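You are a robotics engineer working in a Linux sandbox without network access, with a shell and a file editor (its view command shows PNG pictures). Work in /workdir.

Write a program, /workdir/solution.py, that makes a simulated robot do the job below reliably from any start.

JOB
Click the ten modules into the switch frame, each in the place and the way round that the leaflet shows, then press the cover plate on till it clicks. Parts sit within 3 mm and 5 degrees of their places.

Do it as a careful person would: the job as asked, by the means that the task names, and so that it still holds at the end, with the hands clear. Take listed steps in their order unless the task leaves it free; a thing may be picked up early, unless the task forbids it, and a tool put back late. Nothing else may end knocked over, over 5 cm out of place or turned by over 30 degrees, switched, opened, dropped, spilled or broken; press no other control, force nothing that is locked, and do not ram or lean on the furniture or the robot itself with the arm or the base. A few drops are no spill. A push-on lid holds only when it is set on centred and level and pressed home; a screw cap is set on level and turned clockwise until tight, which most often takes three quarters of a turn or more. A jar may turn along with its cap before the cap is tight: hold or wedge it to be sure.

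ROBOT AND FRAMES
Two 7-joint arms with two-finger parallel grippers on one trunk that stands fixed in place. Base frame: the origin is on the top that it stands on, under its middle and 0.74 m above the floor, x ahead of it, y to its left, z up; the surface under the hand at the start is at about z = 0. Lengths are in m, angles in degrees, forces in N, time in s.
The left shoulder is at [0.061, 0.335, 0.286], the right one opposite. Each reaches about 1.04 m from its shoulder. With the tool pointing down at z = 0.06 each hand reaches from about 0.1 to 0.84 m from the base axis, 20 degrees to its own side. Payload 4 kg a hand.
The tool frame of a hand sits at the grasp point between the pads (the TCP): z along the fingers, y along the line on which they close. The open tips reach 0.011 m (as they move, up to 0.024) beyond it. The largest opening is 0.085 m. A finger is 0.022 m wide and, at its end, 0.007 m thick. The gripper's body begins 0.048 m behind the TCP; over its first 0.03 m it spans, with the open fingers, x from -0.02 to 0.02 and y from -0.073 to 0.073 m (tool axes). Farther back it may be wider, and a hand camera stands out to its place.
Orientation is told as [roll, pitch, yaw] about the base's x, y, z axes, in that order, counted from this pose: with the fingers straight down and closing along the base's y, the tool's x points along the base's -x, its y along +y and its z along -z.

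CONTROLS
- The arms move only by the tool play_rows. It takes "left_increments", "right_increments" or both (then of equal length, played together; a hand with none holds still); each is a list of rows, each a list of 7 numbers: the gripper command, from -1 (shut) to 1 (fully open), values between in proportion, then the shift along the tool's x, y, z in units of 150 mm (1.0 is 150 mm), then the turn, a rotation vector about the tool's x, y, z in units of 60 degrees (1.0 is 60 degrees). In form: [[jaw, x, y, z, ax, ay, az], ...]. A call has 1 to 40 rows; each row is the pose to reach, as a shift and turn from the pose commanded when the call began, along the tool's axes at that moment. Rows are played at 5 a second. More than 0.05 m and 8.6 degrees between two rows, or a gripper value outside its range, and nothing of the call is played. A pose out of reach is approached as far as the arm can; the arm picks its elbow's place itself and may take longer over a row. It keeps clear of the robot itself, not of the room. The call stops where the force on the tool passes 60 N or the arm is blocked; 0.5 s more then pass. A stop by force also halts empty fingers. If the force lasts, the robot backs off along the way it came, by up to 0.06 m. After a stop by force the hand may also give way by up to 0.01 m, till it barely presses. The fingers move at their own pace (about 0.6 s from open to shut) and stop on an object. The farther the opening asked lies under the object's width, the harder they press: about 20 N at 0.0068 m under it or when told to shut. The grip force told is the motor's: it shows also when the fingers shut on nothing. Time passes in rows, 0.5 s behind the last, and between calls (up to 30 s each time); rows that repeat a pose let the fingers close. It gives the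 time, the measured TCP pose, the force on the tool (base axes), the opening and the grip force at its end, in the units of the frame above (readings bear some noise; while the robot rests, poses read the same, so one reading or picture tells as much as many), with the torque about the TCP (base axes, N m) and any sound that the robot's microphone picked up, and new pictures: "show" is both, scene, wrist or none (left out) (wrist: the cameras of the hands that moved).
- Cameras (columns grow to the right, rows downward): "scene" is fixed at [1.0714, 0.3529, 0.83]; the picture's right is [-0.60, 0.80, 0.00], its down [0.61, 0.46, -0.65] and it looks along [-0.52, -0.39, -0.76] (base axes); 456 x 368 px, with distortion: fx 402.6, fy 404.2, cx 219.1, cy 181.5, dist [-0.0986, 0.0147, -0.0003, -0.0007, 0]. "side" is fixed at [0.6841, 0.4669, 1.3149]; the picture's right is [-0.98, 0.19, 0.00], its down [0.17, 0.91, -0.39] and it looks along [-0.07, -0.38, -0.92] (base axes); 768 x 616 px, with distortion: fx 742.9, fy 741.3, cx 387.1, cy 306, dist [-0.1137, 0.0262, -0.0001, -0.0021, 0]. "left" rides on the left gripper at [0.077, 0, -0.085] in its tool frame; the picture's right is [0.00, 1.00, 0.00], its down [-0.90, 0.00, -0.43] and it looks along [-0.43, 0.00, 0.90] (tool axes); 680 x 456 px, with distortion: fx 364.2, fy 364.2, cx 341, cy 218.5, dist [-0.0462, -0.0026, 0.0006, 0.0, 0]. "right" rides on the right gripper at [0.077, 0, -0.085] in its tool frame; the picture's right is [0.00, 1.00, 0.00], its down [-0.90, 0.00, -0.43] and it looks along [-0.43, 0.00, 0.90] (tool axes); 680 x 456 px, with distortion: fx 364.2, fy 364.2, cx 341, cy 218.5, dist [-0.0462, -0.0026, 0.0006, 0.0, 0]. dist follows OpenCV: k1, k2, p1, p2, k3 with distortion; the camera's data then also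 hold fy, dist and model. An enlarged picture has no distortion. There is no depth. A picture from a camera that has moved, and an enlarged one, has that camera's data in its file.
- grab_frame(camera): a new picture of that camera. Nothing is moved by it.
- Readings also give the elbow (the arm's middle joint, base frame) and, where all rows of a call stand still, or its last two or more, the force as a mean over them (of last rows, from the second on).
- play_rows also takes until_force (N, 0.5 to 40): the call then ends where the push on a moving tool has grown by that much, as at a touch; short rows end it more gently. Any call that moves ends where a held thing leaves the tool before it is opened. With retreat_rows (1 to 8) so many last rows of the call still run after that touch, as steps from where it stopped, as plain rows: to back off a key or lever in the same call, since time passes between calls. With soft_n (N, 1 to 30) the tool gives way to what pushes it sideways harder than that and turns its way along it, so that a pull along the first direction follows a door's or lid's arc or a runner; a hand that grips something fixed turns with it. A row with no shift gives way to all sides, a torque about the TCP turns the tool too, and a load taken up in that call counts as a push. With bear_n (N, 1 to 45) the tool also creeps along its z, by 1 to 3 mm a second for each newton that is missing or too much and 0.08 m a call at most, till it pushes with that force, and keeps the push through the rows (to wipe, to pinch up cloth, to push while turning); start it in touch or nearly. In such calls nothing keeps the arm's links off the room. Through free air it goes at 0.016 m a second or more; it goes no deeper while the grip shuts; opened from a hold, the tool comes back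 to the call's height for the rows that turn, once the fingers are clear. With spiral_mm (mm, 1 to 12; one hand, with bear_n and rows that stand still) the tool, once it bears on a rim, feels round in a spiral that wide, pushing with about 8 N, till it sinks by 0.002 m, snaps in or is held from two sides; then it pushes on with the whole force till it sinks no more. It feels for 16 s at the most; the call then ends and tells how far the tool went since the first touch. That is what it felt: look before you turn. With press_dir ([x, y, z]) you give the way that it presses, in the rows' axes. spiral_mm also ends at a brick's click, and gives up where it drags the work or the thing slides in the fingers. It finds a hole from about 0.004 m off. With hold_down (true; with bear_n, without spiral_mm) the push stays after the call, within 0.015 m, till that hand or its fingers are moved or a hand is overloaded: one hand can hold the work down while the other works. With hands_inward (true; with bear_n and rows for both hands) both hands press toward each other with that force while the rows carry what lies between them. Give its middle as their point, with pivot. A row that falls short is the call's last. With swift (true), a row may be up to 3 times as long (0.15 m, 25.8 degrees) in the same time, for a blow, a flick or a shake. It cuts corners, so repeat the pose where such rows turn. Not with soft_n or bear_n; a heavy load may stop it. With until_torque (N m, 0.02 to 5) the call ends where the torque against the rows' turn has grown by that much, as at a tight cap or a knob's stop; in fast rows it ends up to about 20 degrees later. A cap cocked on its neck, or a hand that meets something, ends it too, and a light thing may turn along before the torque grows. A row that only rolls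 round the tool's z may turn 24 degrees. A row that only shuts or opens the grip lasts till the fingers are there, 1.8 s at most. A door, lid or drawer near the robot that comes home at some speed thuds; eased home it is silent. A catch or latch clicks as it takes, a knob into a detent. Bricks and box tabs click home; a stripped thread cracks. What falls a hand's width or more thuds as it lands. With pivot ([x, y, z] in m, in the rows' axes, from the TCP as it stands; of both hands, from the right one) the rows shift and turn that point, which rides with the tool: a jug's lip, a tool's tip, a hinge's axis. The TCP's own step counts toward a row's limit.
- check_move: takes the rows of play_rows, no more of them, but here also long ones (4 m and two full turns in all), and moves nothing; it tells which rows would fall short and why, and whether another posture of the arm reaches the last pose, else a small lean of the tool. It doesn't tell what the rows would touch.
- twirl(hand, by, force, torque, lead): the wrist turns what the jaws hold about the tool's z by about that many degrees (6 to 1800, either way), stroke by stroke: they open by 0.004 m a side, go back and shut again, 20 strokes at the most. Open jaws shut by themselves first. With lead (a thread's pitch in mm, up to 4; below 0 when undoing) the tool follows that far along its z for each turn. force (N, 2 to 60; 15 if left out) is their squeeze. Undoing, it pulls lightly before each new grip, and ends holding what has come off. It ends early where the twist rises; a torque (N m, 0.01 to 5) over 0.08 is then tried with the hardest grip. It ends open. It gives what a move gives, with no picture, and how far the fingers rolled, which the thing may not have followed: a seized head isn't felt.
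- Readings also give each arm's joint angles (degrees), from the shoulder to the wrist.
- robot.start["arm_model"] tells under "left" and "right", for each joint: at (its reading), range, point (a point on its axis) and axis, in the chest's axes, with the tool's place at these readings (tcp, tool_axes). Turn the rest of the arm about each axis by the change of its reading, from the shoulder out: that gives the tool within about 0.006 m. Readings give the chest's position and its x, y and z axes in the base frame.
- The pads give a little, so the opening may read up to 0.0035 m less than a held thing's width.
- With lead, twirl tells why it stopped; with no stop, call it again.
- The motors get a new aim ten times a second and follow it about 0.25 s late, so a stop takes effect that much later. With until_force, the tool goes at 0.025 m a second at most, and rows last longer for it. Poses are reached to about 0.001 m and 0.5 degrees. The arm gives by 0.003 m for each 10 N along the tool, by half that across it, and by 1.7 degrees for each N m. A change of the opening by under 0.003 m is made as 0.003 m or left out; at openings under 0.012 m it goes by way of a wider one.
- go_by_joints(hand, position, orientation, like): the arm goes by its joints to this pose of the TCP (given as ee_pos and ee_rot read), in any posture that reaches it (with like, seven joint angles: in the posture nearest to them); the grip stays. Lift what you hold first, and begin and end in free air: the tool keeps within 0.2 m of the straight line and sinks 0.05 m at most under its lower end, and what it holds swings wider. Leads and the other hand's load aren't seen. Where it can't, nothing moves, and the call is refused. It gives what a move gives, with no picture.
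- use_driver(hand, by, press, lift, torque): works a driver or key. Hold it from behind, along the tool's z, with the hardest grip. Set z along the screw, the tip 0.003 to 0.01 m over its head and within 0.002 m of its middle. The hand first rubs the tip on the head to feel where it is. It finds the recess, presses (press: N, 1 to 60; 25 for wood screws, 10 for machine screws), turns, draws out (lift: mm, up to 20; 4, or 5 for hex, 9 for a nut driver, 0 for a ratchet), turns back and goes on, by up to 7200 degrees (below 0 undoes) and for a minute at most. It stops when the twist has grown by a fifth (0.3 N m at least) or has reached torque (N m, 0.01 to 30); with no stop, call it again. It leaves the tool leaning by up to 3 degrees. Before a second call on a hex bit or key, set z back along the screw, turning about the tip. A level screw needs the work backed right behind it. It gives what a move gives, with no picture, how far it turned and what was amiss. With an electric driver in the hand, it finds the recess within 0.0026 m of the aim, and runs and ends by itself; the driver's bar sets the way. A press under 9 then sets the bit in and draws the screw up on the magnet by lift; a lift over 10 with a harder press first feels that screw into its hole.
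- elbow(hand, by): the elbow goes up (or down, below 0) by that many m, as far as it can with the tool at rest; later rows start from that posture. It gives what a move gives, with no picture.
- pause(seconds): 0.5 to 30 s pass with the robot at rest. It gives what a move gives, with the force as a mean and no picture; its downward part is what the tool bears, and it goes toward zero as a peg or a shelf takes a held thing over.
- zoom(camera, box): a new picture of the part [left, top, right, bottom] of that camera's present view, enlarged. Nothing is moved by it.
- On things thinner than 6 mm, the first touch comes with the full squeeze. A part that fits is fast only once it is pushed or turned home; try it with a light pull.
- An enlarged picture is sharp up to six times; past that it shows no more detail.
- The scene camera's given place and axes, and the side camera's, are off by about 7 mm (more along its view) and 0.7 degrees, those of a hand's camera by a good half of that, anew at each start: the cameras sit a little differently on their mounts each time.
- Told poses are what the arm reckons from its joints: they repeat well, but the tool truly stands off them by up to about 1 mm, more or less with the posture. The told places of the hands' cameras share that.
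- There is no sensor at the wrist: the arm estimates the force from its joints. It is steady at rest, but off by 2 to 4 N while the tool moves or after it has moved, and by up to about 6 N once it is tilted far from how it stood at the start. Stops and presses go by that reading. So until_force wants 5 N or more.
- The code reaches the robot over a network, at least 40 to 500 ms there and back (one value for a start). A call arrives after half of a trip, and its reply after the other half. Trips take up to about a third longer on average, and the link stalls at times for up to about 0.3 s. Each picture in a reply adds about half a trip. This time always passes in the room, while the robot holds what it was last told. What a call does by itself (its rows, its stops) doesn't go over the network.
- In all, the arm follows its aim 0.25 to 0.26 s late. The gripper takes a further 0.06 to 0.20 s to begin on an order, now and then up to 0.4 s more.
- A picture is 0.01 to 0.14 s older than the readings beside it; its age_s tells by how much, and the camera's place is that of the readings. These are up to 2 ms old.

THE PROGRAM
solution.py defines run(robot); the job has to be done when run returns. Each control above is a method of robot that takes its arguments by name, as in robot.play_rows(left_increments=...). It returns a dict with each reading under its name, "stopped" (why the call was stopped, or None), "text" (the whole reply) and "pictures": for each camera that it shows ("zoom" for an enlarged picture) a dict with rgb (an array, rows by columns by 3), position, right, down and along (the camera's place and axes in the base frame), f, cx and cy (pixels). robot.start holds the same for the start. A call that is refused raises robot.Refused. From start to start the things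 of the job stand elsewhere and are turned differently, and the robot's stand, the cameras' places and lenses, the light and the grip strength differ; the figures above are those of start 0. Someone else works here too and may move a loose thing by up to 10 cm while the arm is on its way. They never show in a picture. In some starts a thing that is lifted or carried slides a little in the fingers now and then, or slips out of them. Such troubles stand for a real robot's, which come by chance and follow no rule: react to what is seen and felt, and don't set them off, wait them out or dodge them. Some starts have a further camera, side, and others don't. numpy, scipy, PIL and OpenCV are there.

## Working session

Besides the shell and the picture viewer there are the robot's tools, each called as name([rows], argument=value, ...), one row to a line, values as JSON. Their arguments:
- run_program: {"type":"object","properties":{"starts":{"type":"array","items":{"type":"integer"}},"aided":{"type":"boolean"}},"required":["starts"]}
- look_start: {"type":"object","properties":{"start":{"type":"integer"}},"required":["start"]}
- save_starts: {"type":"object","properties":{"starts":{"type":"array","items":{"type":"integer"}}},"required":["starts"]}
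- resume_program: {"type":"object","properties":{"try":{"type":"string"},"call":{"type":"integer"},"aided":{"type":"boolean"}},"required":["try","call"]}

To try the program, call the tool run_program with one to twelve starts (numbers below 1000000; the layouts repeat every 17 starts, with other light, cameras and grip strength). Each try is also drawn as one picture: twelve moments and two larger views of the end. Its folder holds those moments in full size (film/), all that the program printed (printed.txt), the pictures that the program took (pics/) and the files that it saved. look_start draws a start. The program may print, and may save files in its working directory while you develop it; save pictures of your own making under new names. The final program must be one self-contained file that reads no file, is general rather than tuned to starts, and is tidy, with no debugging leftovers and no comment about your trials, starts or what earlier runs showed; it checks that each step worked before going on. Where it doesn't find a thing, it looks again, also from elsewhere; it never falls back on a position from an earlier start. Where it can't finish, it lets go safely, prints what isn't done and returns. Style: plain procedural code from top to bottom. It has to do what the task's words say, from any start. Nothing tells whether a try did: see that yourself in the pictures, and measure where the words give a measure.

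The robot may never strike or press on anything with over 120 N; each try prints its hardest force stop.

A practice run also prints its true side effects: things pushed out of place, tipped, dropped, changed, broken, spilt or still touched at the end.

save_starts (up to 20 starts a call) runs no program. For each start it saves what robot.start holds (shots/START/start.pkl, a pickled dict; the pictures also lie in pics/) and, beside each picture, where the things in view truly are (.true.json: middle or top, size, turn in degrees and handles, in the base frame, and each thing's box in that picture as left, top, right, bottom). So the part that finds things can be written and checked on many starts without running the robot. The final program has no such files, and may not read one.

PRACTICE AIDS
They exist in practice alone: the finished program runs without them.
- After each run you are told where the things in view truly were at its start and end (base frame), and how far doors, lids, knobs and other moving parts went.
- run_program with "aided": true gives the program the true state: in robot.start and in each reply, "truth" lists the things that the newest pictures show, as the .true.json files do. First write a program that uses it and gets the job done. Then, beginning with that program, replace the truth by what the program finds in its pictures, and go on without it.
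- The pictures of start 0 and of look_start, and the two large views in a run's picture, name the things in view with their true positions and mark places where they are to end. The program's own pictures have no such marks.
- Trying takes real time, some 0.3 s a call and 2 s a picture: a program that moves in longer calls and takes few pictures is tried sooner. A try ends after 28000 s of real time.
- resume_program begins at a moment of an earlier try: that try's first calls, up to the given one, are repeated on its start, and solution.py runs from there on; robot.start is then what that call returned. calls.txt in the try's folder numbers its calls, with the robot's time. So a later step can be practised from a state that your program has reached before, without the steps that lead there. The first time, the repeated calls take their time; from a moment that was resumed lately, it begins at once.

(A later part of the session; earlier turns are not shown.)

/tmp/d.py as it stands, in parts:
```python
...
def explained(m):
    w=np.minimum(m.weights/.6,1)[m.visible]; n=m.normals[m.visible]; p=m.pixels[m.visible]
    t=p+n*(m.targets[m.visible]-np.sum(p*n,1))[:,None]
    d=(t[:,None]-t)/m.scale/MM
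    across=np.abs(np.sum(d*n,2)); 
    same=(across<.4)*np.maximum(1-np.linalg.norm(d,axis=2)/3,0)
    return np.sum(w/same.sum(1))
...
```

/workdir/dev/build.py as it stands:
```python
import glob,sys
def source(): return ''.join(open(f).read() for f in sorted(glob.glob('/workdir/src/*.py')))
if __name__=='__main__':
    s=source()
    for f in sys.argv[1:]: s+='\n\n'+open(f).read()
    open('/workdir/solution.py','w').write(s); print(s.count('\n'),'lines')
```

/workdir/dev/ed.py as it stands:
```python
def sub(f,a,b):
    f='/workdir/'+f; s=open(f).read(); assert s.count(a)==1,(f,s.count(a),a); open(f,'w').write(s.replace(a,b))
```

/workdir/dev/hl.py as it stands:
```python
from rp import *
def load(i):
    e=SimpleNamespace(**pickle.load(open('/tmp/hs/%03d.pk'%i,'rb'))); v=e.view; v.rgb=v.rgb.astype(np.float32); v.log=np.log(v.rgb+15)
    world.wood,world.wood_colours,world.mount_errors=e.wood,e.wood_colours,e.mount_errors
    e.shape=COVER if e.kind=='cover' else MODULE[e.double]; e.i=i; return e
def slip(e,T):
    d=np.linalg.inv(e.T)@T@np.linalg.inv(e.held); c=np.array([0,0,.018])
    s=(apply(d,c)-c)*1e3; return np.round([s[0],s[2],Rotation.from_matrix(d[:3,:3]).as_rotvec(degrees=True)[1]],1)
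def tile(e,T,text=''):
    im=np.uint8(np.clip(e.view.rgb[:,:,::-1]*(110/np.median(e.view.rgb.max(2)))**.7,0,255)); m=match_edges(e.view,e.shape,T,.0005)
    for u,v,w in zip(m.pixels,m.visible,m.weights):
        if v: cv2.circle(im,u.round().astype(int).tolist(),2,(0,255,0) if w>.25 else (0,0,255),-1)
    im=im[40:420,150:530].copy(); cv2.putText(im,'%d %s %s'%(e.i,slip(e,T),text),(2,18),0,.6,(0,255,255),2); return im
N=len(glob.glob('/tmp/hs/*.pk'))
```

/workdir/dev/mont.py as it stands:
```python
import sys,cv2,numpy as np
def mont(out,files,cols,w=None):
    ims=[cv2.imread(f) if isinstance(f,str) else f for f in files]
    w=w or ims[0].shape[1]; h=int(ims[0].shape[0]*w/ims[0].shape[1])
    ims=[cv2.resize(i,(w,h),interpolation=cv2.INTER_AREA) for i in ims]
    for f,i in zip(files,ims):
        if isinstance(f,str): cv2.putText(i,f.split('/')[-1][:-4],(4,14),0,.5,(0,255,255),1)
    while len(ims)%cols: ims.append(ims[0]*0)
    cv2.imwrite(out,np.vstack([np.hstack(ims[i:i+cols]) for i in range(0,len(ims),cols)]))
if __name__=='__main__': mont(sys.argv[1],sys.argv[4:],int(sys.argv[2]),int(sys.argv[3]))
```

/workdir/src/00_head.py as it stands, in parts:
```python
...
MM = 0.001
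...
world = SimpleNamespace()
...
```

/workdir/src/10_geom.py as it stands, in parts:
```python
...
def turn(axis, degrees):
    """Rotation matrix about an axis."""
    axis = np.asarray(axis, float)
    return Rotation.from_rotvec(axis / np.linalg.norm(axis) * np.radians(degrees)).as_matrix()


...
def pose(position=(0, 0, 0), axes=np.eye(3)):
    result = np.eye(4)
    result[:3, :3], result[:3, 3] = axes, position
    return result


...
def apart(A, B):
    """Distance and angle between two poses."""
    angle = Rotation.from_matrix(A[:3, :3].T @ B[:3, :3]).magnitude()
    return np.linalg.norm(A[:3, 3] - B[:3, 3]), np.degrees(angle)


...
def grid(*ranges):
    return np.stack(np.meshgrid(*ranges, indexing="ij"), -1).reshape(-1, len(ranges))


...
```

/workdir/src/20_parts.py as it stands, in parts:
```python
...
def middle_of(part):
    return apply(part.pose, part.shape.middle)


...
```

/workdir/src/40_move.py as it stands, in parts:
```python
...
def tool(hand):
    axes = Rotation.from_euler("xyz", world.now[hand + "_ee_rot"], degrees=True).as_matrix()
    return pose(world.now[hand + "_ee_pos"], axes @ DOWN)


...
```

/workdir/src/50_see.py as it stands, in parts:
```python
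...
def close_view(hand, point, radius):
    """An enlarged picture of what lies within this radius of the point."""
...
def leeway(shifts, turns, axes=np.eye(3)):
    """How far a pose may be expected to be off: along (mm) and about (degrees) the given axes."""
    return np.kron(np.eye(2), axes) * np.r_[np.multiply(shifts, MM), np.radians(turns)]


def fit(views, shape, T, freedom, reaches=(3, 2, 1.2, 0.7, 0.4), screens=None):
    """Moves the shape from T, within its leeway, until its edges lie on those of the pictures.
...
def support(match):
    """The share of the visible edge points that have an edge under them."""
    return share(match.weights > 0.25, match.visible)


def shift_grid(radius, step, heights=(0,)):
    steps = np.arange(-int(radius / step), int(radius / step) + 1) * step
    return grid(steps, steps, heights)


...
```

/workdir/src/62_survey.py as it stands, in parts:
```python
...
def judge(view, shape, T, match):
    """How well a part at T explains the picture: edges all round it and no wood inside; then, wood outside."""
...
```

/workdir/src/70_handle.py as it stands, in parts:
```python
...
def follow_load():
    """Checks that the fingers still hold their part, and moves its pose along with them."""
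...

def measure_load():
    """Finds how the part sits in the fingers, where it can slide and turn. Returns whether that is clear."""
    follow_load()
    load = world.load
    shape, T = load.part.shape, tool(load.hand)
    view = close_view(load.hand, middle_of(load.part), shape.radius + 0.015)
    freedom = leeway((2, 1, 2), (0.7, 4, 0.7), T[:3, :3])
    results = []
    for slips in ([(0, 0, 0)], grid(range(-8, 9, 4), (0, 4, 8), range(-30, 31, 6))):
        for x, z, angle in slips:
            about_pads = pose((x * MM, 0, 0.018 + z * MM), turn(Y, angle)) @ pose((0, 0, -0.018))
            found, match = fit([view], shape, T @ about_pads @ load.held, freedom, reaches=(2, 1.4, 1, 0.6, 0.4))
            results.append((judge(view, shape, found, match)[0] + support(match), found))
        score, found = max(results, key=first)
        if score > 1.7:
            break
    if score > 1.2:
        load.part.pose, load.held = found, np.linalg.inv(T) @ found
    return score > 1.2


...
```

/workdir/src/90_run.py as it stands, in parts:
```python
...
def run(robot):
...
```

View /tmp/m1.png

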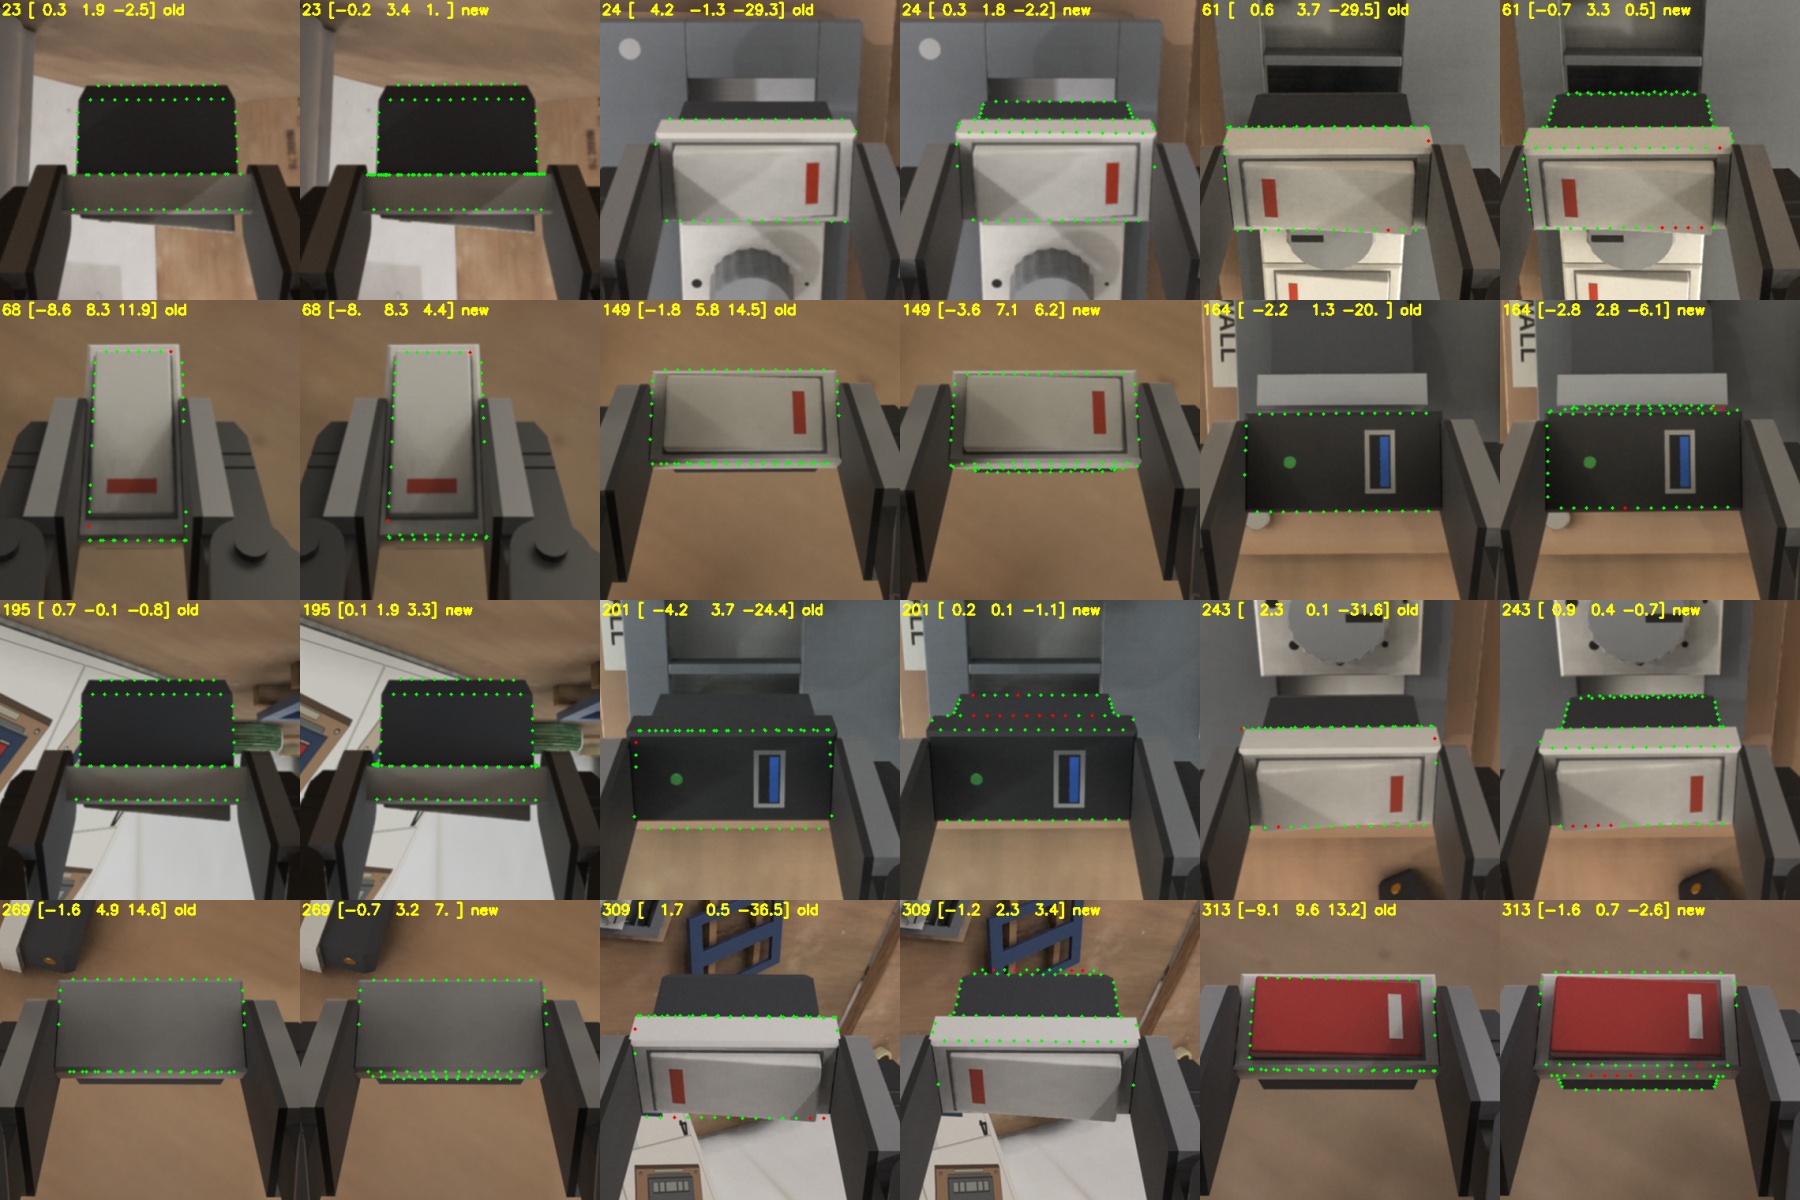

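View /tmp/m2.png

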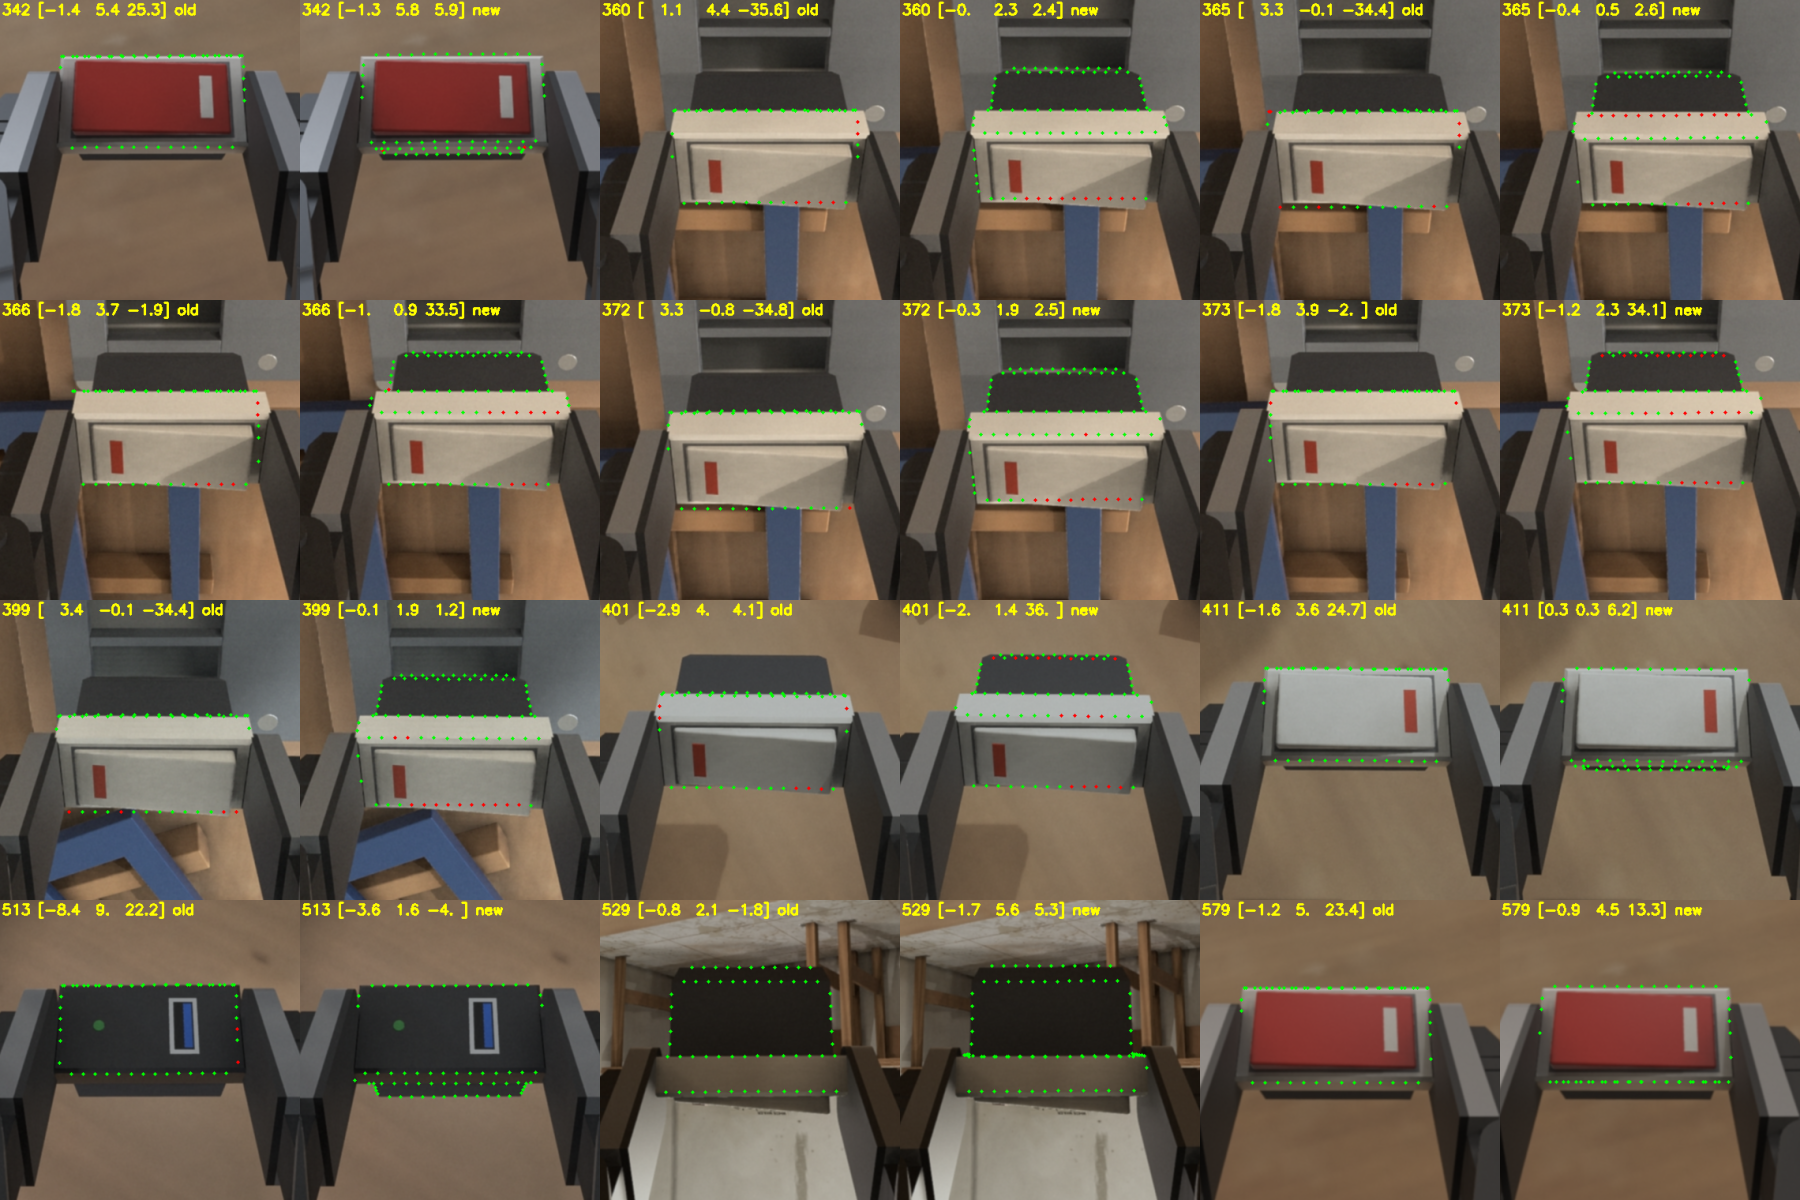

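```bash
cd /workdir && python3 - <<'E'
import sys; sys.path.insert(0,'dev')
from ed import sub
sub('src/50_see.py','''def shift_grid(''','''def explained(match):
    """How many points' worth of the picture's edges the shape accounts for. Points that share an edge count once."""
    normals, pixels, targets = (each[match.visible] for each in (match.normals, match.pixels, match.targets))
    found = (pixels + normals * (targets - np.sum(pixels * normals, 1))[:, None]) / match.scale / MM
    gaps = found[:, None] - found
    sharing = (np.abs(np.sum(gaps * normals, 2)) < 0.4) * np.maximum(1 - np.linalg.norm(gaps, axis=2) / 3, 0)
    return np.sum(np.minimum(match.weights[match.visible] / 0.6, 1) / sharing.sum(1))


def shift_grid(''')
sub('src/70_handle.py','''def measure_load():
    """Finds how the part sits in the fingers, where it can slide and turn. Returns whether that is clear."""
    follow_load()
    load = world.load
    shape, T = load.part.shape, tool(load.hand)
    view = close_view(load.hand, middle_of(load.part), shape.radius + 0.015)
    freedom = leeway((2, 1, 2), (0.7, 4, 0.7), T[:3, :3])
    results = []
    for slips in ([(0, 0, 0)], grid(range(-8, 9, 4), (0, 4, 8), range(-30, 31, 6))):
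        for x, z, angle in slips:
            about_pads = pose((x * MM, 0, 0.018 + z * MM), turn(Y, angle)) @ pose((0, 0, -0.018))
            found, match = fit([view], shape, T @ about_pads @ load.held, freedom, reaches=(2, 1.4, 1, 0.6, 0.4))
            results.append((judge(view, shape, found, match)[0] + support(match), found))
        score, found = max(results, key=first)
        if score > 1.7:
            break
    if score > 1.2:
        load.part.pose, load.held = found, np.linalg.inv(T) @ found
    return score > 1.2
''','''def pose_in_fingers(view, shape, T, held):
    """The pose of a part that may have slid and turned from held between the pads of the tool at T, or None."""
    freedom = leeway((2, 1, 2), (0.7, 4, 0.7), T[:3, :3])
    results = []
    for slips in (grid([0], (0, 3, 6), (0, -5, 5)), grid(range(-8, 9, 4), (0, 4, 8), range(-24, 25, 6))):
        for x, z, angle in slips:
            about_pads = pose((x * MM, 0, 0.018 + z * MM), turn(Y, angle)) @ pose((0, 0, -0.018))
            found, match = fit([view], shape, T @ about_pads @ held, freedom, reaches=(2, 1.4, 1, 0.6, 0.4))
            likeness, apartness = judge(view, shape, found, match)
            doubt = np.dot(apart(found @ pose(shape.middle), T @ held @ pose(shape.middle)), (1 / 0.04, 1 / 80))
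            score = likeness + apartness + 0.7 * support(match) + explained(match) / 60 - doubt
            results.append((score, likeness + support(match), found))
        _, quality, found = max(results, key=first)
        if quality > 1.7:
            break
    return found if quality > 1.2 else None


def measure_load():
    """Finds how the load sits in the fingers. Returns whether that is clear."""
    follow_load()
    load = world.load
    view = close_view(load.hand, middle_of(load.part), load.part.shape.radius + 0.015)
    found = pose_in_fingers(view, load.part.shape, tool(load.hand), load.held)
    if found is not None:
        load.part.pose, load.held = found, np.linalg.inv(tool(load.hand)) @ found
    return found is not None
''')
E
cat > /tmp/e.py <<'E'
import sys; sys.path.insert(0,'/workdir/dev')
from hl import *
import time
out={}
for i in range(int(sys.argv[1]),N,2):
    e=load(i); t=time.process_time(); out[i]=(pose_in_fingers(e.view,e.shape,e.T,e.held),time.process_time()-t)
pickle.dump(out,open('/tmp/new%s.pk'%sys.argv[1],'wb'))
E
export OMP_NUM_THREADS=1 OPENBLAS_NUM_THREADS=1; time (python3 /tmp/e.py 0 & python3 /tmp/e.py 1; wait)
cat > /tmp/f.py <<'E'
import sys; sys.path.insert(0,'/workdir/dev')
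from hl import *
from mont import mont
R={**pickle.load(open('/tmp/new0.pk','rb')),**pickle.load(open('/tmp/new1.pk','rb'))}
ims=[]; D=[]
for i in range(N):
    e=load(i); T,t=R[i]; old=e.T@e.found
    if T is None: print(i,'none'); continue
    d=(T-old)[:3,3]*1e3; a=apart(T,old)[1]; h=np.hypot(*d[:2])
    D.append((e.kind=='cover',h,abs(d[2]),a,t))
    if (h>1.2 or a>2.5):
        print(i,e.run[5:],e.n,e.kind,e.way,slip(e,old),slip(e,T),'%.1f'%h)
        if abs(slip(e,old)[2])<8: ims+=[tile(e,old,'old'),tile(e,T,'new')]
D=np.array(D)
for c in (0,1): print(c,np.percentile(D[D[:,0]==c,1:],[50,75,90,97],axis=0).round(2))
for k in range(0,len(ims),24): mont('/tmp/m%d.png'%(k//24+1),ims[k:k+24],6,300)
print(len(ims))
E
python3 /tmp/f.py
```

```text
1 017_start12 108 None side [-0.8  2.3  2.1] [0.2 0.8 2.8] 2.3
6 017_start12 208 light switch upright [-0.6  0.7  2.7] [0.2 1.  0.1] 0.5
15 017_start12 440 power switch upright [-0.5  1.   1.5] [-0.9  1.6  0.2] 1.2
22 017_start13 114 None side [-0.7  0.7  2.5] [-0.3  0.2 -1.4] 2.0
23 017_start13 133 None side [ 0.3  1.9 -2.5] [-0.2  3.4  1. ] 0.2
24 017_start13 151 light switch upright [  4.2  -1.3 -29.3] [ 0.5  1.4 -2.2] 9.8
55 017_start14 217 None side [ 0.8  0.5 -0.6] [-0.7  3.2 -4.4] 1.1
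59 017_start14 300 None side [-0.5  0.7  2.1] [-1.7  3.  -3.3] 1.9
60 017_start14 318 None side [ 0.5 -0.3 -3.7] [-0.   0.9 -4.4] 1.7
61 017_start14 338 light switch upright [  0.6   3.7 -29.5] [-0.4  2.7  0.3] 12.8
78 017_start15 158 light switch upright [-1.   0.7  4.3] [-0.5 -0.5 -0. ] 1.5
88 017_start15 375 socket upright [ 0.7  0.  -3.5] [ 0.7 -0.3  0.6] 1.6
94 017_start15 529 None side [-1.4 -0.6  4.5] [-1.4 -0.3 -1.4] 2.7
104 017_start18 199 None side [ 0.  -0.9 -1.2] [-1.   1.1  1.3] 0.8
107 017_start18 262 None side [ 0.  -0.9  1.7] [-0.6  0.7 -4.8] 2.5
109 017_start18 295 None side [-0.7 -0.1  1.9] [-0.4 -0.4 -0.7] 1.4
123 018_start20 107 None side [0.1 0.2 0.1] [-1.5  3.4 -2.5] 0.5
125 018_start20 145 None side [ 0.9  0.3 -0.5] [-0.9  3.9 -3.3] 0.3
131 018_start20 279 light switch upright [-0.6  0.8  3.1] [ 0.7  0.3 -1.7] 1.1
149 018_start21 151 None side [-1.8  5.8 14.5] [-0.6  3.6  6.4] 5.0
152 018_start21 214 light switch upright [-1.   1.6  3. ] [-0.1  1.8  0.1] 0.4
153 018_start21 241 None side [-1.1  0.6  4. ] [-2.4  3.2 -0.9] 1.5
163 018_start21 514 charger upright [-0.1 -1.   0.1] [-0.  -0.7 -4. ] 2.1
164 018_start21 523 charger upright [ -2.2   1.3 -20. ] [-1.1  0.5 -6.6] 7.6
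165 018_start21 525 charger upright [ 0.9 -0.2 -0.5] [ 0.5  0.9 -4.9] 2.4
174 018_start21 739 None side [-0.2 -0.6  3.2] [-0.9  2.4 -3.4] 1.8
176 018_start21 785 None side [0.5 1.3 2. ] [ 0.8  1.8 -2.1] 2.2
185 018_start22 164 None side [ 1.1 -1.5  2.3] [ 0.8 -0.5 -2. ] 1.7
194 018_start22 348 None side [ 1.1 -1.1  2.2] [-1.3  3.2 -2. ] 0.9
201 018_start22 518 charger upright [ -4.2   3.7 -24.4] [0.1 0.1 0.4] 15.7
220 018_start23 297 None side [ 1.1 -1.3  2.9] [ 0.3  0.3 -1.6] 1.7
240 018_start24 209 None side [-1.   0.   2.7] [-1.6  1.6 -3.4] 2.3
243 018_start24 277 light switch upright [  2.3   0.1 -31.6] [ 0.9  0.3 -0.5] 12.4
247 018_start24 321 None side [-0.6  0.6  2. ] [-0.1 -0.1 -2. ] 2.1
253 018_start24 452 socket upright [-1.9  2.6  2.4] [ 0.4  2.5 -4. ] 1.1
263 018_start25 121 None side [ 0.7  0.9 -0.7] [-1.   4.1 -3.5] 0.5
269 018_start25 243 None side [-1.6  4.9 14.6] [0.1 1.8 3.8] 6.5
270 018_start25 268 None side [-0.1 -0.4 -0.2] [-1.2  1.9 -3.2] 0.7
272 018_start25 304 None side [-1.   0.3  1.6] [-0.7 -0.1 -1.2] 1.5
274 018_start25 352 None side [-0.2  0.4 -0.3] [-1.3  3.4 -4. ] 0.7
295 018_start29 295 None side [-0.6  1.2  1.5] [-1.3  4.  -2.9] 0.2
302 018_start29 478 None side [ 0.   0.9 -0.6] [ 0.1  2.3 -3.5] 0.4
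309 019_start27 122 light switch upright [  1.7   0.5 -36.5] [-0.  -0.2 -0.2] 15.4
310 019_start27 126 light switch upright [-1.9  0.3 36.4] [-0.1 -0.3  0.7] 14.9
313 019_start27 189 None side [-9.1  9.6 13.2] [-1.6  0.7 -2.5] 10.4
319 019_start27 303 None side [-0.8 -0.1  2.3] [-0.3 -0.7 -0.9] 1.8
339 019_start33 95 fan regulator upright [-1.   1.2  0.4] [-0.2  1.5 -2.6] 0.7
342 019_start33 156 None side [-1.4  5.4 25.3] [-0.6  4.   2.6] 11.1
360 021_start43 143 light switch upright [  1.1   4.4 -35.6] [ 0.4  1.3 -0.2] 16.7
365 021_start43 210 light switch upright [  3.3  -0.1 -34.4] [-0.7  1.8  4.4] 14.6
367 021_start43 216 light switch upright [  1.1  -0.5 -15.1] [-0.2 -0.3  0.7] 7.7
372 021_start43 314 light switch upright [  3.3  -0.8 -34.8] [-0.8  1.5  4.8] 14.5
373 021_start43 316 light switch upright [-1.8  3.9 -2. ] [-1.   2.5 -0. ] 1.8
378 021_start43 405 None side [-0.3  0.8  3.1] [-1.   2.5 -1.2] 1.4
382 021_start43 492 light switch upright [0.  0.9 3.3] [ 1.3 -0.1 -1.2] 0.8
384 021_start43 540 light switch upright [-0.3  0.4  3.1] [ 0.9 -0.2 -1.2] 0.8
385 021_start43 569 socket upright [-0.9  0.5  3. ] [-0.4  0.2 -1.7] 2.0
388 021_start43 643 blank upright [-0.1 -0.1  2.8] [ 1.8 -1.4 -0.9] 0.1
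399 021_start44 174 light switch upright [  3.4  -0.1 -34.4] [ 0.2  1.2 -0.1] 12.9
403 021_start44 216 None side [-0.7  0.3  4.2] [-2.1  2.9 -0.4] 1.5
411 021_start44 375 None side [-1.6  3.6 24.7] [0.3 0.3 6.1] 10.3
413 021_start44 409 light switch upright [-1.6  1.1  3.1] [ 0.1 -0.  -1.4] 0.4
427 021_start45 204 None side [-0.6  1.4 -0. ] [-0.2  0.9  1.8] 1.4
431 021_start45 289 None side [ 1.  -1.7  1.5] [-0.4  1.1 -4.5] 2.0
435 021_start45 367 None side [ 0.7 -1.1  0.3] [-0.2  1.  -2.2] 0.1
440 021_start45 469 None side [ 0.1 -0.2  3. ] [ 0.8 -1.2 -1.6] 2.5
447 021_start45 661 blank upright [-0.3  0.   0.4] [-1.5  2.2  4.9] 0.9
459 021_start47 238 None side [2.  0.7 1.9] [1.2 2.6 0. ] 2.9
462 021_start47 298 None side [0.3 0.7 2.9] [-1.2  3.4 -2.1] 1.7
478 021_start49 116 None side [-0.7  0.2 -0.2] [-0.6  1.1  3.3] 0.9
480 021_start49 152 light switch upright [0.  0.4 0.2] [-0.9  2.1  3.6] 0.6
483 021_start49 220 light switch upright [-0.7  0.4  2. ] [-1.   2.1 -0. ] 1.3
484 021_start49 247 None side [-1.3  1.5  2.6] [-2.3  3.6 -2.7] 1.8
490 021_start49 374 socket upright [ 0.7  1.5 -2.4] [1.1 0.5 0.7] 1.7
495 021_start49 504 None side [ 1.8 -1.9  1. ] [-0.   1.7 -4.2] 1.5
504 021_start51 158 None side [-1.3  0.2  3.2] [-1.6  1.6 -3.6] 2.6
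505 021_start51 177 light switch upright [-1.   0.7  2.9] [-0.3  1.3  0.2] 0.6
507 021_start51 221 None side [-0.2 -1.   3. ] [-1.1  0.9 -3.2] 2.4
509 021_start51 253 None side [-1.7  1.1  3.4] [-0.9 -0.2 -2.5] 3.4
513 021_start51 329 None side [-8.4  9.  22.2] [-3.6  1.6 -4. ] 15.6
515 021_start51 370 None side [ 1.7 -0.9  2.7] [-0.8  3.7 -3.5] 1.6
517 021_start51 414 socket upright [ 1.1 -0.5 -2.3] [-0.3  0.1  2.4] 1.0
523 021_start51 584 None side [-1.7  0.3  3.2] [-1.3 -0.4 -0.5] 2.0
539 021_start53 333 None side [0.4 0.5 2.9] [-1.   3.3 -2.3] 1.7
541 021_start53 392 socket upright [-0.1  0.8 -3.6] [-0.7  0.7  2.5] 2.0
556 021_start65 188 None side [ 0.1  0.9 -0.1] [-1.4  3.9 -3.3] 0.6
560 021_start65 265 None side [-0.6  1.9  2.8] [-1.7  4.2 -2. ] 1.6
566 021_start65 389 socket upright [-0.6  0.5  0.3] [-0.7  0.7  4.5] 1.9
579 021_start67 126 None side [-1.2  5.  23.4] [ 0.6  1.7 -0.2] 12.5
582 021_start67 171 None side [-0.6 -0.5  0.3] [-1.5  1.6 -3.7] 1.3
605 021_start84 112 None side [-0.8  0.8 -2.8] [-0.1  0.6 -0.3] 0.7
622 021_start84 450 socket upright [ 0.7 -0.3 -3.2] [ 0.3  0.6 -0.2] 1.5
623 021_start84 460 socket upright [-0.2  0.3 -0. ] [-0.4  0.8  4.2] 2.2
624 021_start84 468 socket upright [-0.3  0.7 -0.3] [-0.5  0.6  4.3] 2.3
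625 021_start84 474 socket upright [-0.   2.6 -4.2] [-0.2 -0.4  8.2] 5.5
628 021_start84 525 indicator upright [-0.9  0.8  2.4] [-0.6  0.1 -0.6] 1.0
0 [[ 0.09  0.11  0.12  0.33]
 [ 0.46  0.44  0.85  0.35]
 [ 1.5   1.43  4.12  0.38]
 [ 6.4   3.54 12.18  0.44]]
1 [[0.04 0.04 0.04 0.4 ]
 [0.09 0.1  0.16 0.43]
 [0.18 0.2  0.27 0.45]
 [0.4  0.32 0.49 0.47]]
154
real	2m25.086s
user	4m36.204s
sys	0m1.390s
```

```bash
cd /workdir && cat > /tmp/g.py <<'E'
import sys; sys.path.insert(0,'/workdir/dev')
from hl import *
from mont import mont
R={**pickle.load(open('/tmp/new0.pk','rb')),**pickle.load(open('/tmp/new1.pk','rb'))}
ims=[]
for i in (88,385,490,517,541,566,447,163,622,365,372,253):
    e=load(i); ims+=[tile(e,e.T@e.found,'old'),tile(e,R[i][0],'new')]
mont('/tmp/m1.png',ims,6,320)
D=[];prev=None
for i in range(N):
    e=load(i); chain=prev is not None and np.allclose(prev,e.held); prev=e.found
    if chain or e.kind=='cover' : continue
    P=e.T@e.held
    D.append((e.way=='upright',e.double,*[np.linalg.norm((T-P)[:2,3])*1e3 for T in (e.T@e.found,R[i][0])],*[apart(T,P)[1] for T in (e.T@e.found,R[i][0])]))
D=np.array(D)
for u in (0,1):
  for d in (0,1):
    S=D[(D[:,0]==u)&(D[:,1]==d)]
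    if len(S): print(u,d,len(S),np.percentile(S[:,2:],[50,75,90,97],axis=0).round(2).T.tolist())
E
python3 /tmp/g.py
```

```text
0 0 281 [[0.72, 1.08, 1.43, 3.0], [0.72, 1.09, 1.57, 2.53], [0.47, 1.33, 2.9, 4.82], [0.59, 1.6, 3.26, 4.29]]
1 0 199 [[0.73, 1.03, 1.4, 12.89], [0.67, 0.99, 1.32, 1.88], [0.36, 0.64, 2.79, 29.65], [0.29, 0.48, 1.24, 3.72]]
1 1 59 [[0.73, 0.93, 1.31, 1.51], [0.75, 0.94, 1.34, 1.75], [0.38, 0.79, 2.4, 3.31], [0.37, 0.67, 1.82, 3.31]]
```

View /tmp/m1.png

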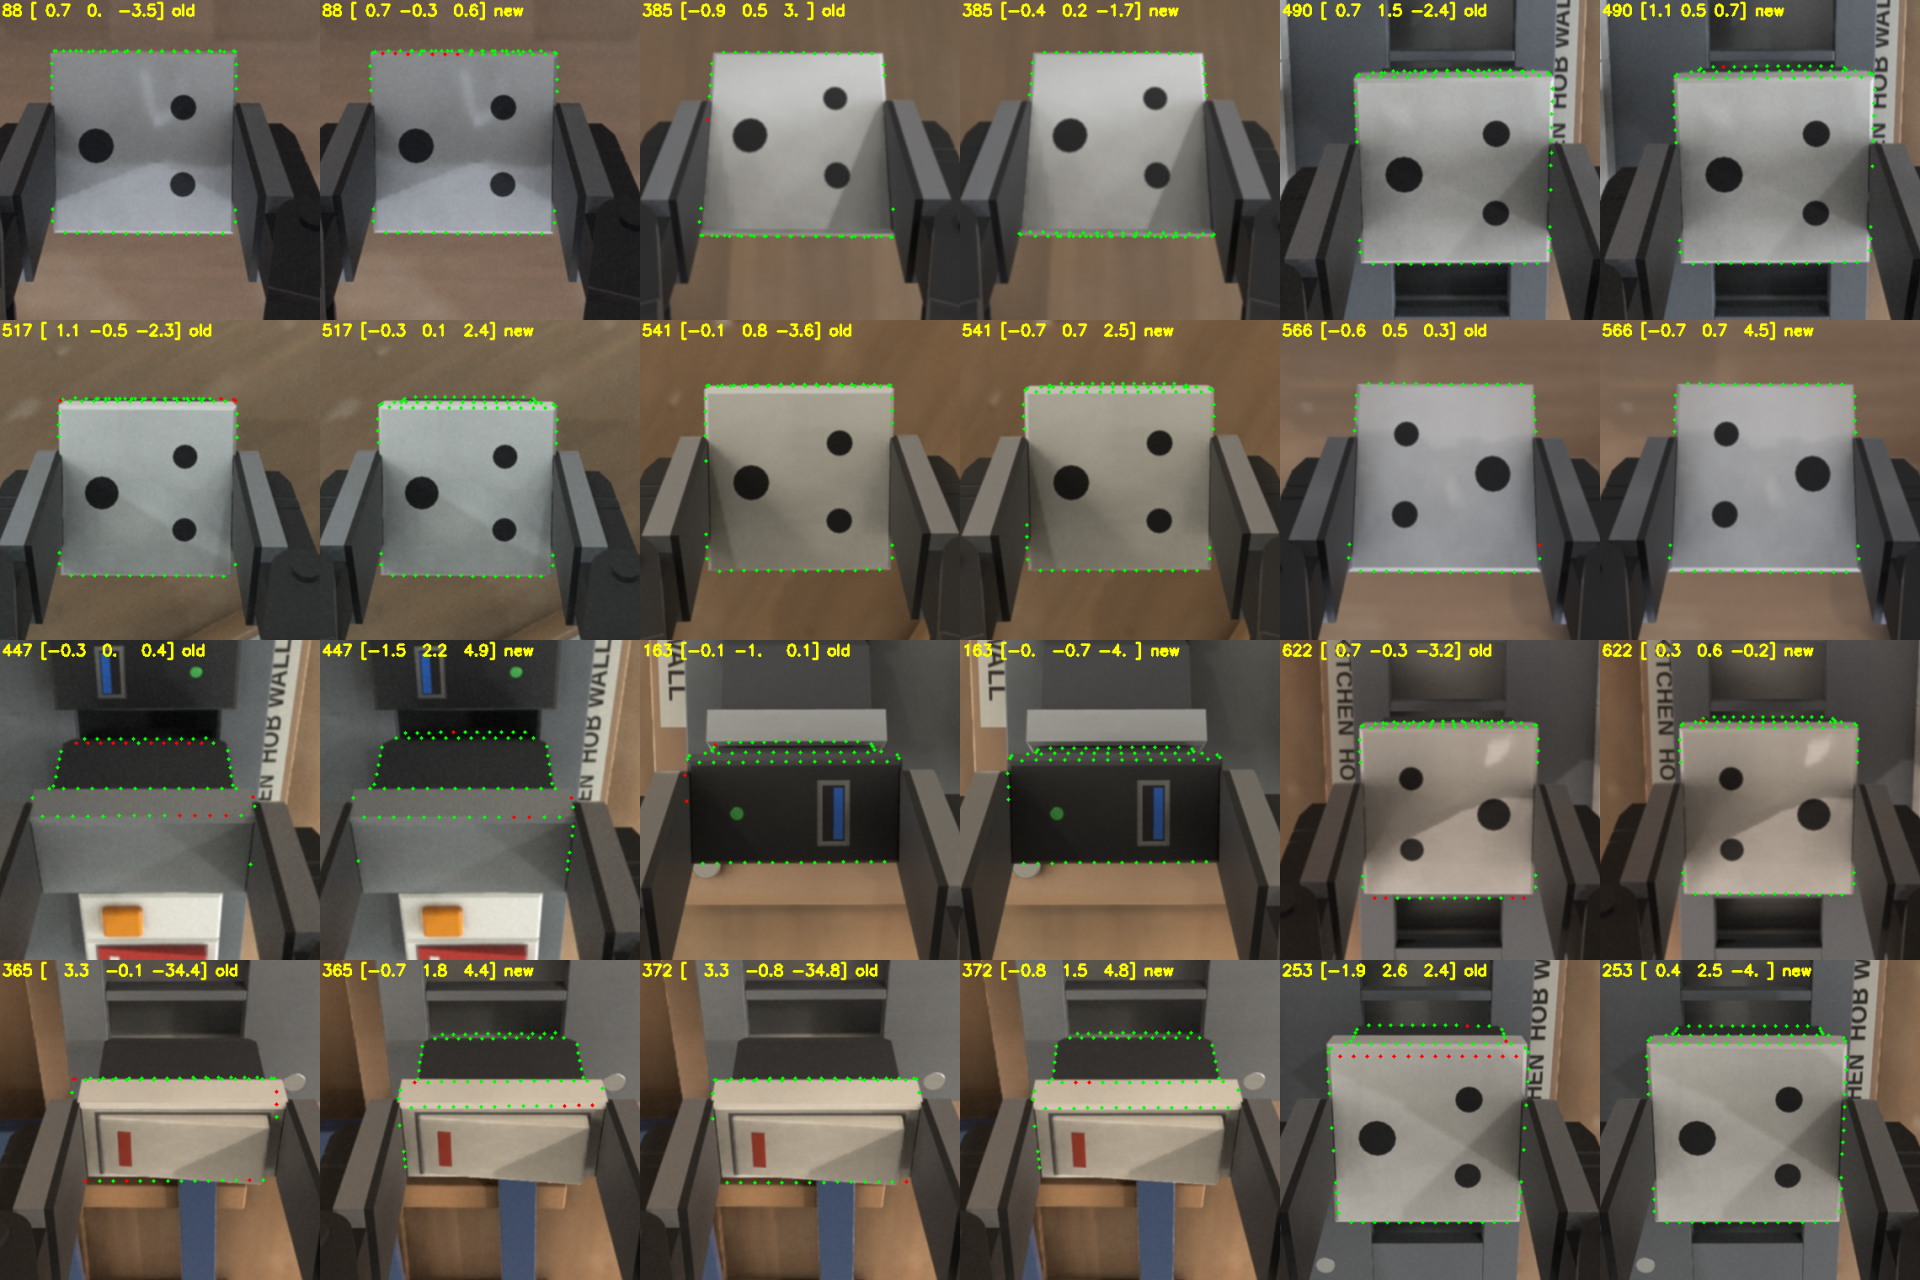

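```bash
cd /workdir && grep -h -A12 CRASH runs/*/log.txt | grep -E "Error|error" | sort | uniq -c; awk 'length>120 {print FILENAME":"FNR": "length}' src/*.py | wc -l;  awk 'length>120 {print FILENAME":"FNR": "$0}' src/*.py; cat dev/drop.py dev/aid.py dev/names.py
```

```text
40
src/10_geom.py:84:                            middle=(corners.min(0) + corners.max(0)) / 2, radius=np.linalg.norm(np.ptp(corners, axis=0)) / 2)
src/20_parts.py:33: KNOBS = {"light switch": (8.5, 18, 35), "power switch": (8.5, 18, 35), "indicator": (6, 15, 34), "fan regulator": (13, 13, 43)}
src/20_parts.py:98:     return abs(part.pose[2, 3] - rest[2, 3]) < 4 * MM and np.abs(np.abs(part.pose[2, :3]) - np.abs(rest[2, :3])).max() < 0.06
src/30_arm.py:169:     return [block(pose(), (-2, -2, -1), (2, 2, 0)), block(world.wall, (-2, 0, 0), (2, 1, 2))] + [beam(*line) for line in stand()]
src/30_arm.py:209:     return stacked(grown([frame_block()] + [each for other in parts() if other is not part for each in solid_blocks(other)], -MM / 2))
src/30_arm.py:240:     return tools[:, :3, 3], np.c_[clearance(placed(tools, balls), blocks), clearance(link_balls(hand, postures), blocks)]
src/30_arm.py:263:         ways += [[start, *(start + np.outer(stops, goal - start) - lift), goal] for stops in ([0.5], [0.8], [0.2], [0, 1])]
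src/30_arm.py:275:                            if way_is_free(hand, [way[-1], via], balls, blocks, ends, 0.03, margins)), None) for tree in trees]
src/50_see.py:45:         cv2.fillConvexPoly(mask, cv2.convexHull(np.clip(project(view, corners), -9999, 9999).round().astype(np.int32)), 1)
src/50_see.py:184:         now, *moved = (np.hstack([misfit(view, shape, each, match) for view, match in matches]) / (1.5 * reach) for each in poses)
src/50_see.py:228:     """Gives each guess (shape, pose) that one of the shifts with which its edges fit best. Returns them, the best first.
src/50_see.py:238:         lookups.append((view, zoom, (offsets + reach) @ [1, 2 * reach + 1], edge_windows(view, zoom, reach, worth(view))))
src/50_see.py:244:             columns, rows = np.clip(pixels[visible] * zoom, 0, np.subtract(windows.shape[2:0:-1], 1)).round().astype(int).T
src/60_find.py:56:             score += cv2.filter2D(np.float32(layer), -1, np.float32(kernel / kernel.sum()), borderType=cv2.BORDER_CONSTANT)
src/62_survey.py:68:             bring_camera(guess[:3, 3], distance, [hand], (lean, lean - 13, lean + 13), inward + side + np.arange(-40, 41, 10),
src/62_survey.py:84:         return np.concatenate([misfit(view, FRAME, frame, match, view.told @ error) / (2 * MM) for view, match in sights] + [x])
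src/62_survey.py:91:         seen = [fit([view], FRAME, world.frame, leeway((1, 1, 1), (0.2, 0.2, 0.3)), reaches=(1.5, 1, 0.6))[0] for view in views]
src/62_survey.py:99:         points = apply(frame, grid(np.arange(-45, 46, 3), side * np.arange(74, 81, 2), [(BOARD_HEIGHT - FRAME_HEIGHT) / MM]) * MM)
src/62_survey.py:161:     for shape, T in search([view], guesses, shift_grid(radius, MM), 1.2 * MM, lambda view: 1 - silhouette(view, block_corners(covers))):
src/62_survey.py:162:         if len(tried) < 16 and not any(shape is other_shape and apart(T, other)[1] < 20 for other_shape, other in tried):
src/62_survey.py:203:             and pixel[0] < camera.size[0] - 60 and pixel[1] < camera.centre[1] + 30 and clearance(line, obstacles(hand, spare)) > 0)
src/62_survey.py:214:     world.clutter = [thing for thing in world.clutter if not cells_in([thing])[cells_near(middle_of(module), 0.01)].any()]
src/70_handle.py:20:     return central + [(axis, middle + side * shift, half - shift) for (axis, middle, half), shift in zip(central, shifts)
src/70_handle.py:27:     A grip has the tool's pose in the part's frame, the width held, its tilt, and the distances by which it may stop short.
src/70_handle.py:87:                     cost += more + less / (2 * MM) + (hand in world.parked) + world.random.uniform(0, 2 * failures(part))
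src/70_handle.py:88:                     choices.append(SimpleNamespace(cost=cost, hand=hand, pose=backed_off(grip.pose, less), width=grip.width,
src/70_handle.py:141:     """How to bring the module to a better place, upright if it can be: the pick, the pose there and the posture, or None."""
src/70_handle.py:145:         picks = sorted(pick_choices(module, all_grips), key=lambda pick: pick.cost + (pick.tilt / 35) ** 2 * (way == module.way))
src/75_fit.py:40:     frame, match = fit([view], shape, world.frame, leeway((2, 2, 1.5), (0.4, 0.4, 0.5)), reaches=(2.5, 2, 1.5, 1, 0.7, 0.4),
src/75_fit.py:78:     T, match = fit([view], part.shape, shifted(target, 2 * MM * Z), leeway((1, 1, 2), (1, 1, 1)), screens=screens_for(part))
src/78_search.py:19:     return sum(np.minimum(match.weights / 0.6, 1).sum() for match in matches) / max(sum(match.visible.sum() for match in matches), 80)
src/78_search.py:32:                    for height, yaw, roll, pitch in grid(range(8, 81, 12), range(-9, 10, 3), range(-24, 25, 8), range(-24, 25, 8))]
src/78_search.py:39:     world.battens = world.battens or [block(levelled(T, 0), (-0.054, -0.087, 0), (0.054, 0.087, BATTEN_HEIGHT - 2 * MM))]
src/78_search.py:59:         cv2.polylines(worth, list(ends[match.visible].round().astype(np.int32)), False, 0.4, int(2.4 * MM * match.scale) + 1)
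src/78_search.py:66:     blocks = room_blocks()[:1] + leaflet_blocks() + bars + [board_block()] + [each for part in parts() for each in solid_blocks(part)]
src/78_search.py:80:     attitudes = [turn(Z, yaw) @ turn(X, tilt) @ turn(Z, spin) for tilt, yaw in grid(range(0, 181, 15), range(0, 360, 15))
src/80_cover.py:10:     T, blocks = target @ np.linalg.inv(held), stacked([each for module in world.modules for each in part_blocks(module)])
src/80_cover.py:26:             posture, cost = reach_cost(pick.hand, T, shifted(target, STAND_OFF * Z) @ pick.pose, pick.blocks, pick.posture)
src/80_cover.py:29:             cost += (pick.tilt / 22) ** 2 + 6 * sight[2] + drop / (4 * MM) + abs(hold[1][0]) / 0.015 + 20 * (flip is HALF_TURN)
src/90_run.py:58:     useful = [module for module in world.modules if module.slot is None and module.kind in [None, *map(kind_for, slots)]]
# stress test: lets loads fall over the frame, the board and the cover
DEV.rs = None; DEV.drops = 0; DEV.limit = 4500
_carry = carry
def carry(target, posture):
    if DEV.rs is None: DEV.rs = np.random.default_rng(int(world.frame[0, 3] * 1e7) % 100000)
    rs = DEV.rs; ld = world.load; cover = ld.part.shape is COVER
    to_slot = target[2, 3] > .02
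    if DEV.drops < 5 + 2 * cover and rs.random() < (.5 if cover else .4 if to_slot else .05):
        u = rs.random()
        if cover: xy = rs.normal(0, .02, 2) + target[:2, 3] + rs.uniform(0, .9) ** 2 * (ld.part.pose - target)[:2, 3]
        elif u < .4 and to_slot: xy = target[:2, 3] + rs.normal(0, .005, 2)
        elif u < .88: xy = apply(world.frame, np.append(rs.uniform(-1, 1, 2) * [.11, .085], 0))[:2]
        else: xy = apply(world.cover.pose, np.append(rs.uniform(-1, 1, 2) * [.09, .075], 0))[:2]
        for k in range(12):
            t = nudged(pose((*xy, rs.uniform(.005, .04) + (.035 if cover else .012)), target[:3, :3]), np.r_[0, 0, 0, np.radians(rs.normal(0, (3, 3, 15) if cover else (6, 6, 10 + 5 * k)))])
            T = shifted(t, STAND_OFF * Z) @ np.linalg.inv(ld.held); q, c = best_posture(ld.hand, T, obstacles(ld.hand, ld.part), joints(ld.hand))
            if c < np.inf:
                _carry(t, q); DEV.drops += 1; DEV.setbacks -= 1; L("DROP", M(ld.part)); slide(ld.hand, gap=min(opening(ld.hand) + .03, .085)); slide(ld.hand, gap=0); follow_load()
    _carry(target, posture)
# aided labelling: logs the truth and vetoes false finds
def true_things():
    t = world.now.get('truth') or []
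    return t['things'] if isinstance(t, dict) else t
def true_near(p, cover=False):
    c = [(np.linalg.norm(np.subtract(t['centre'], p)), t['name'], t['centre'], t['yaw'], t['tilt']) for t in true_things() if 'centre' in t and (('cover' in t['name']) if cover else any(w in t['name'] for w in ('switch', 'module', 'regulator')) and 'frame' not in t['name'])]
    return min(c, default=(9, None, None))
_sna = stray_near
def stray_near(views, shape, point):
    r = _sna(views, shape, point)
    if r:
        d = true_near(middle_of(r)); L('TRUTH', 'ok' if d[0] < .009 else 'FALSE', round(d[0] * 1e3, 1), d[1:])
    else:
        for t in true_things():
            if 'centre' in t and any(w in t['name'] for w in ('switch', 'module', 'regulator')) and 'frame' not in t['name'] and np.abs(np.subtract(t['centre'], point))[:2].max() < .026 and all(np.linalg.norm(middle_of(m) - t['centre']) > .015 for m in world.modules):
                L('TRUTH overlooked', t['name'], t['centre'], t['yaw'], t['tilt'])
    return r
_fst = find_strays
def find_strays(focus):
    _fst(focus)
    if len(world.modules) < 10: L('MISSED', focus.round(3))
import sys, ast, builtins, symtable
from build import source
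s=source(); t=symtable.symtable(s,'s','exec')
defined={x.get_name() for x in t.get_symbols() if x.is_assigned() or x.is_imported() or x.is_namespace()}|set(dir(builtins)); used=set()
def walk(t):
    for x in t.get_symbols():
        if x.is_referenced() and (x.is_global() or t.get_type()=='module'):
            used.add(x.get_name())
            if x.get_name() not in defined: print('undefined',x.get_name(),'in',t.get_name())
    for c in t.get_children(): walk(c)
walk(t)
print('unused',sorted(defined-used-set(dir(builtins))), 'longest line', max(map(len,s.split('\n'))))
```

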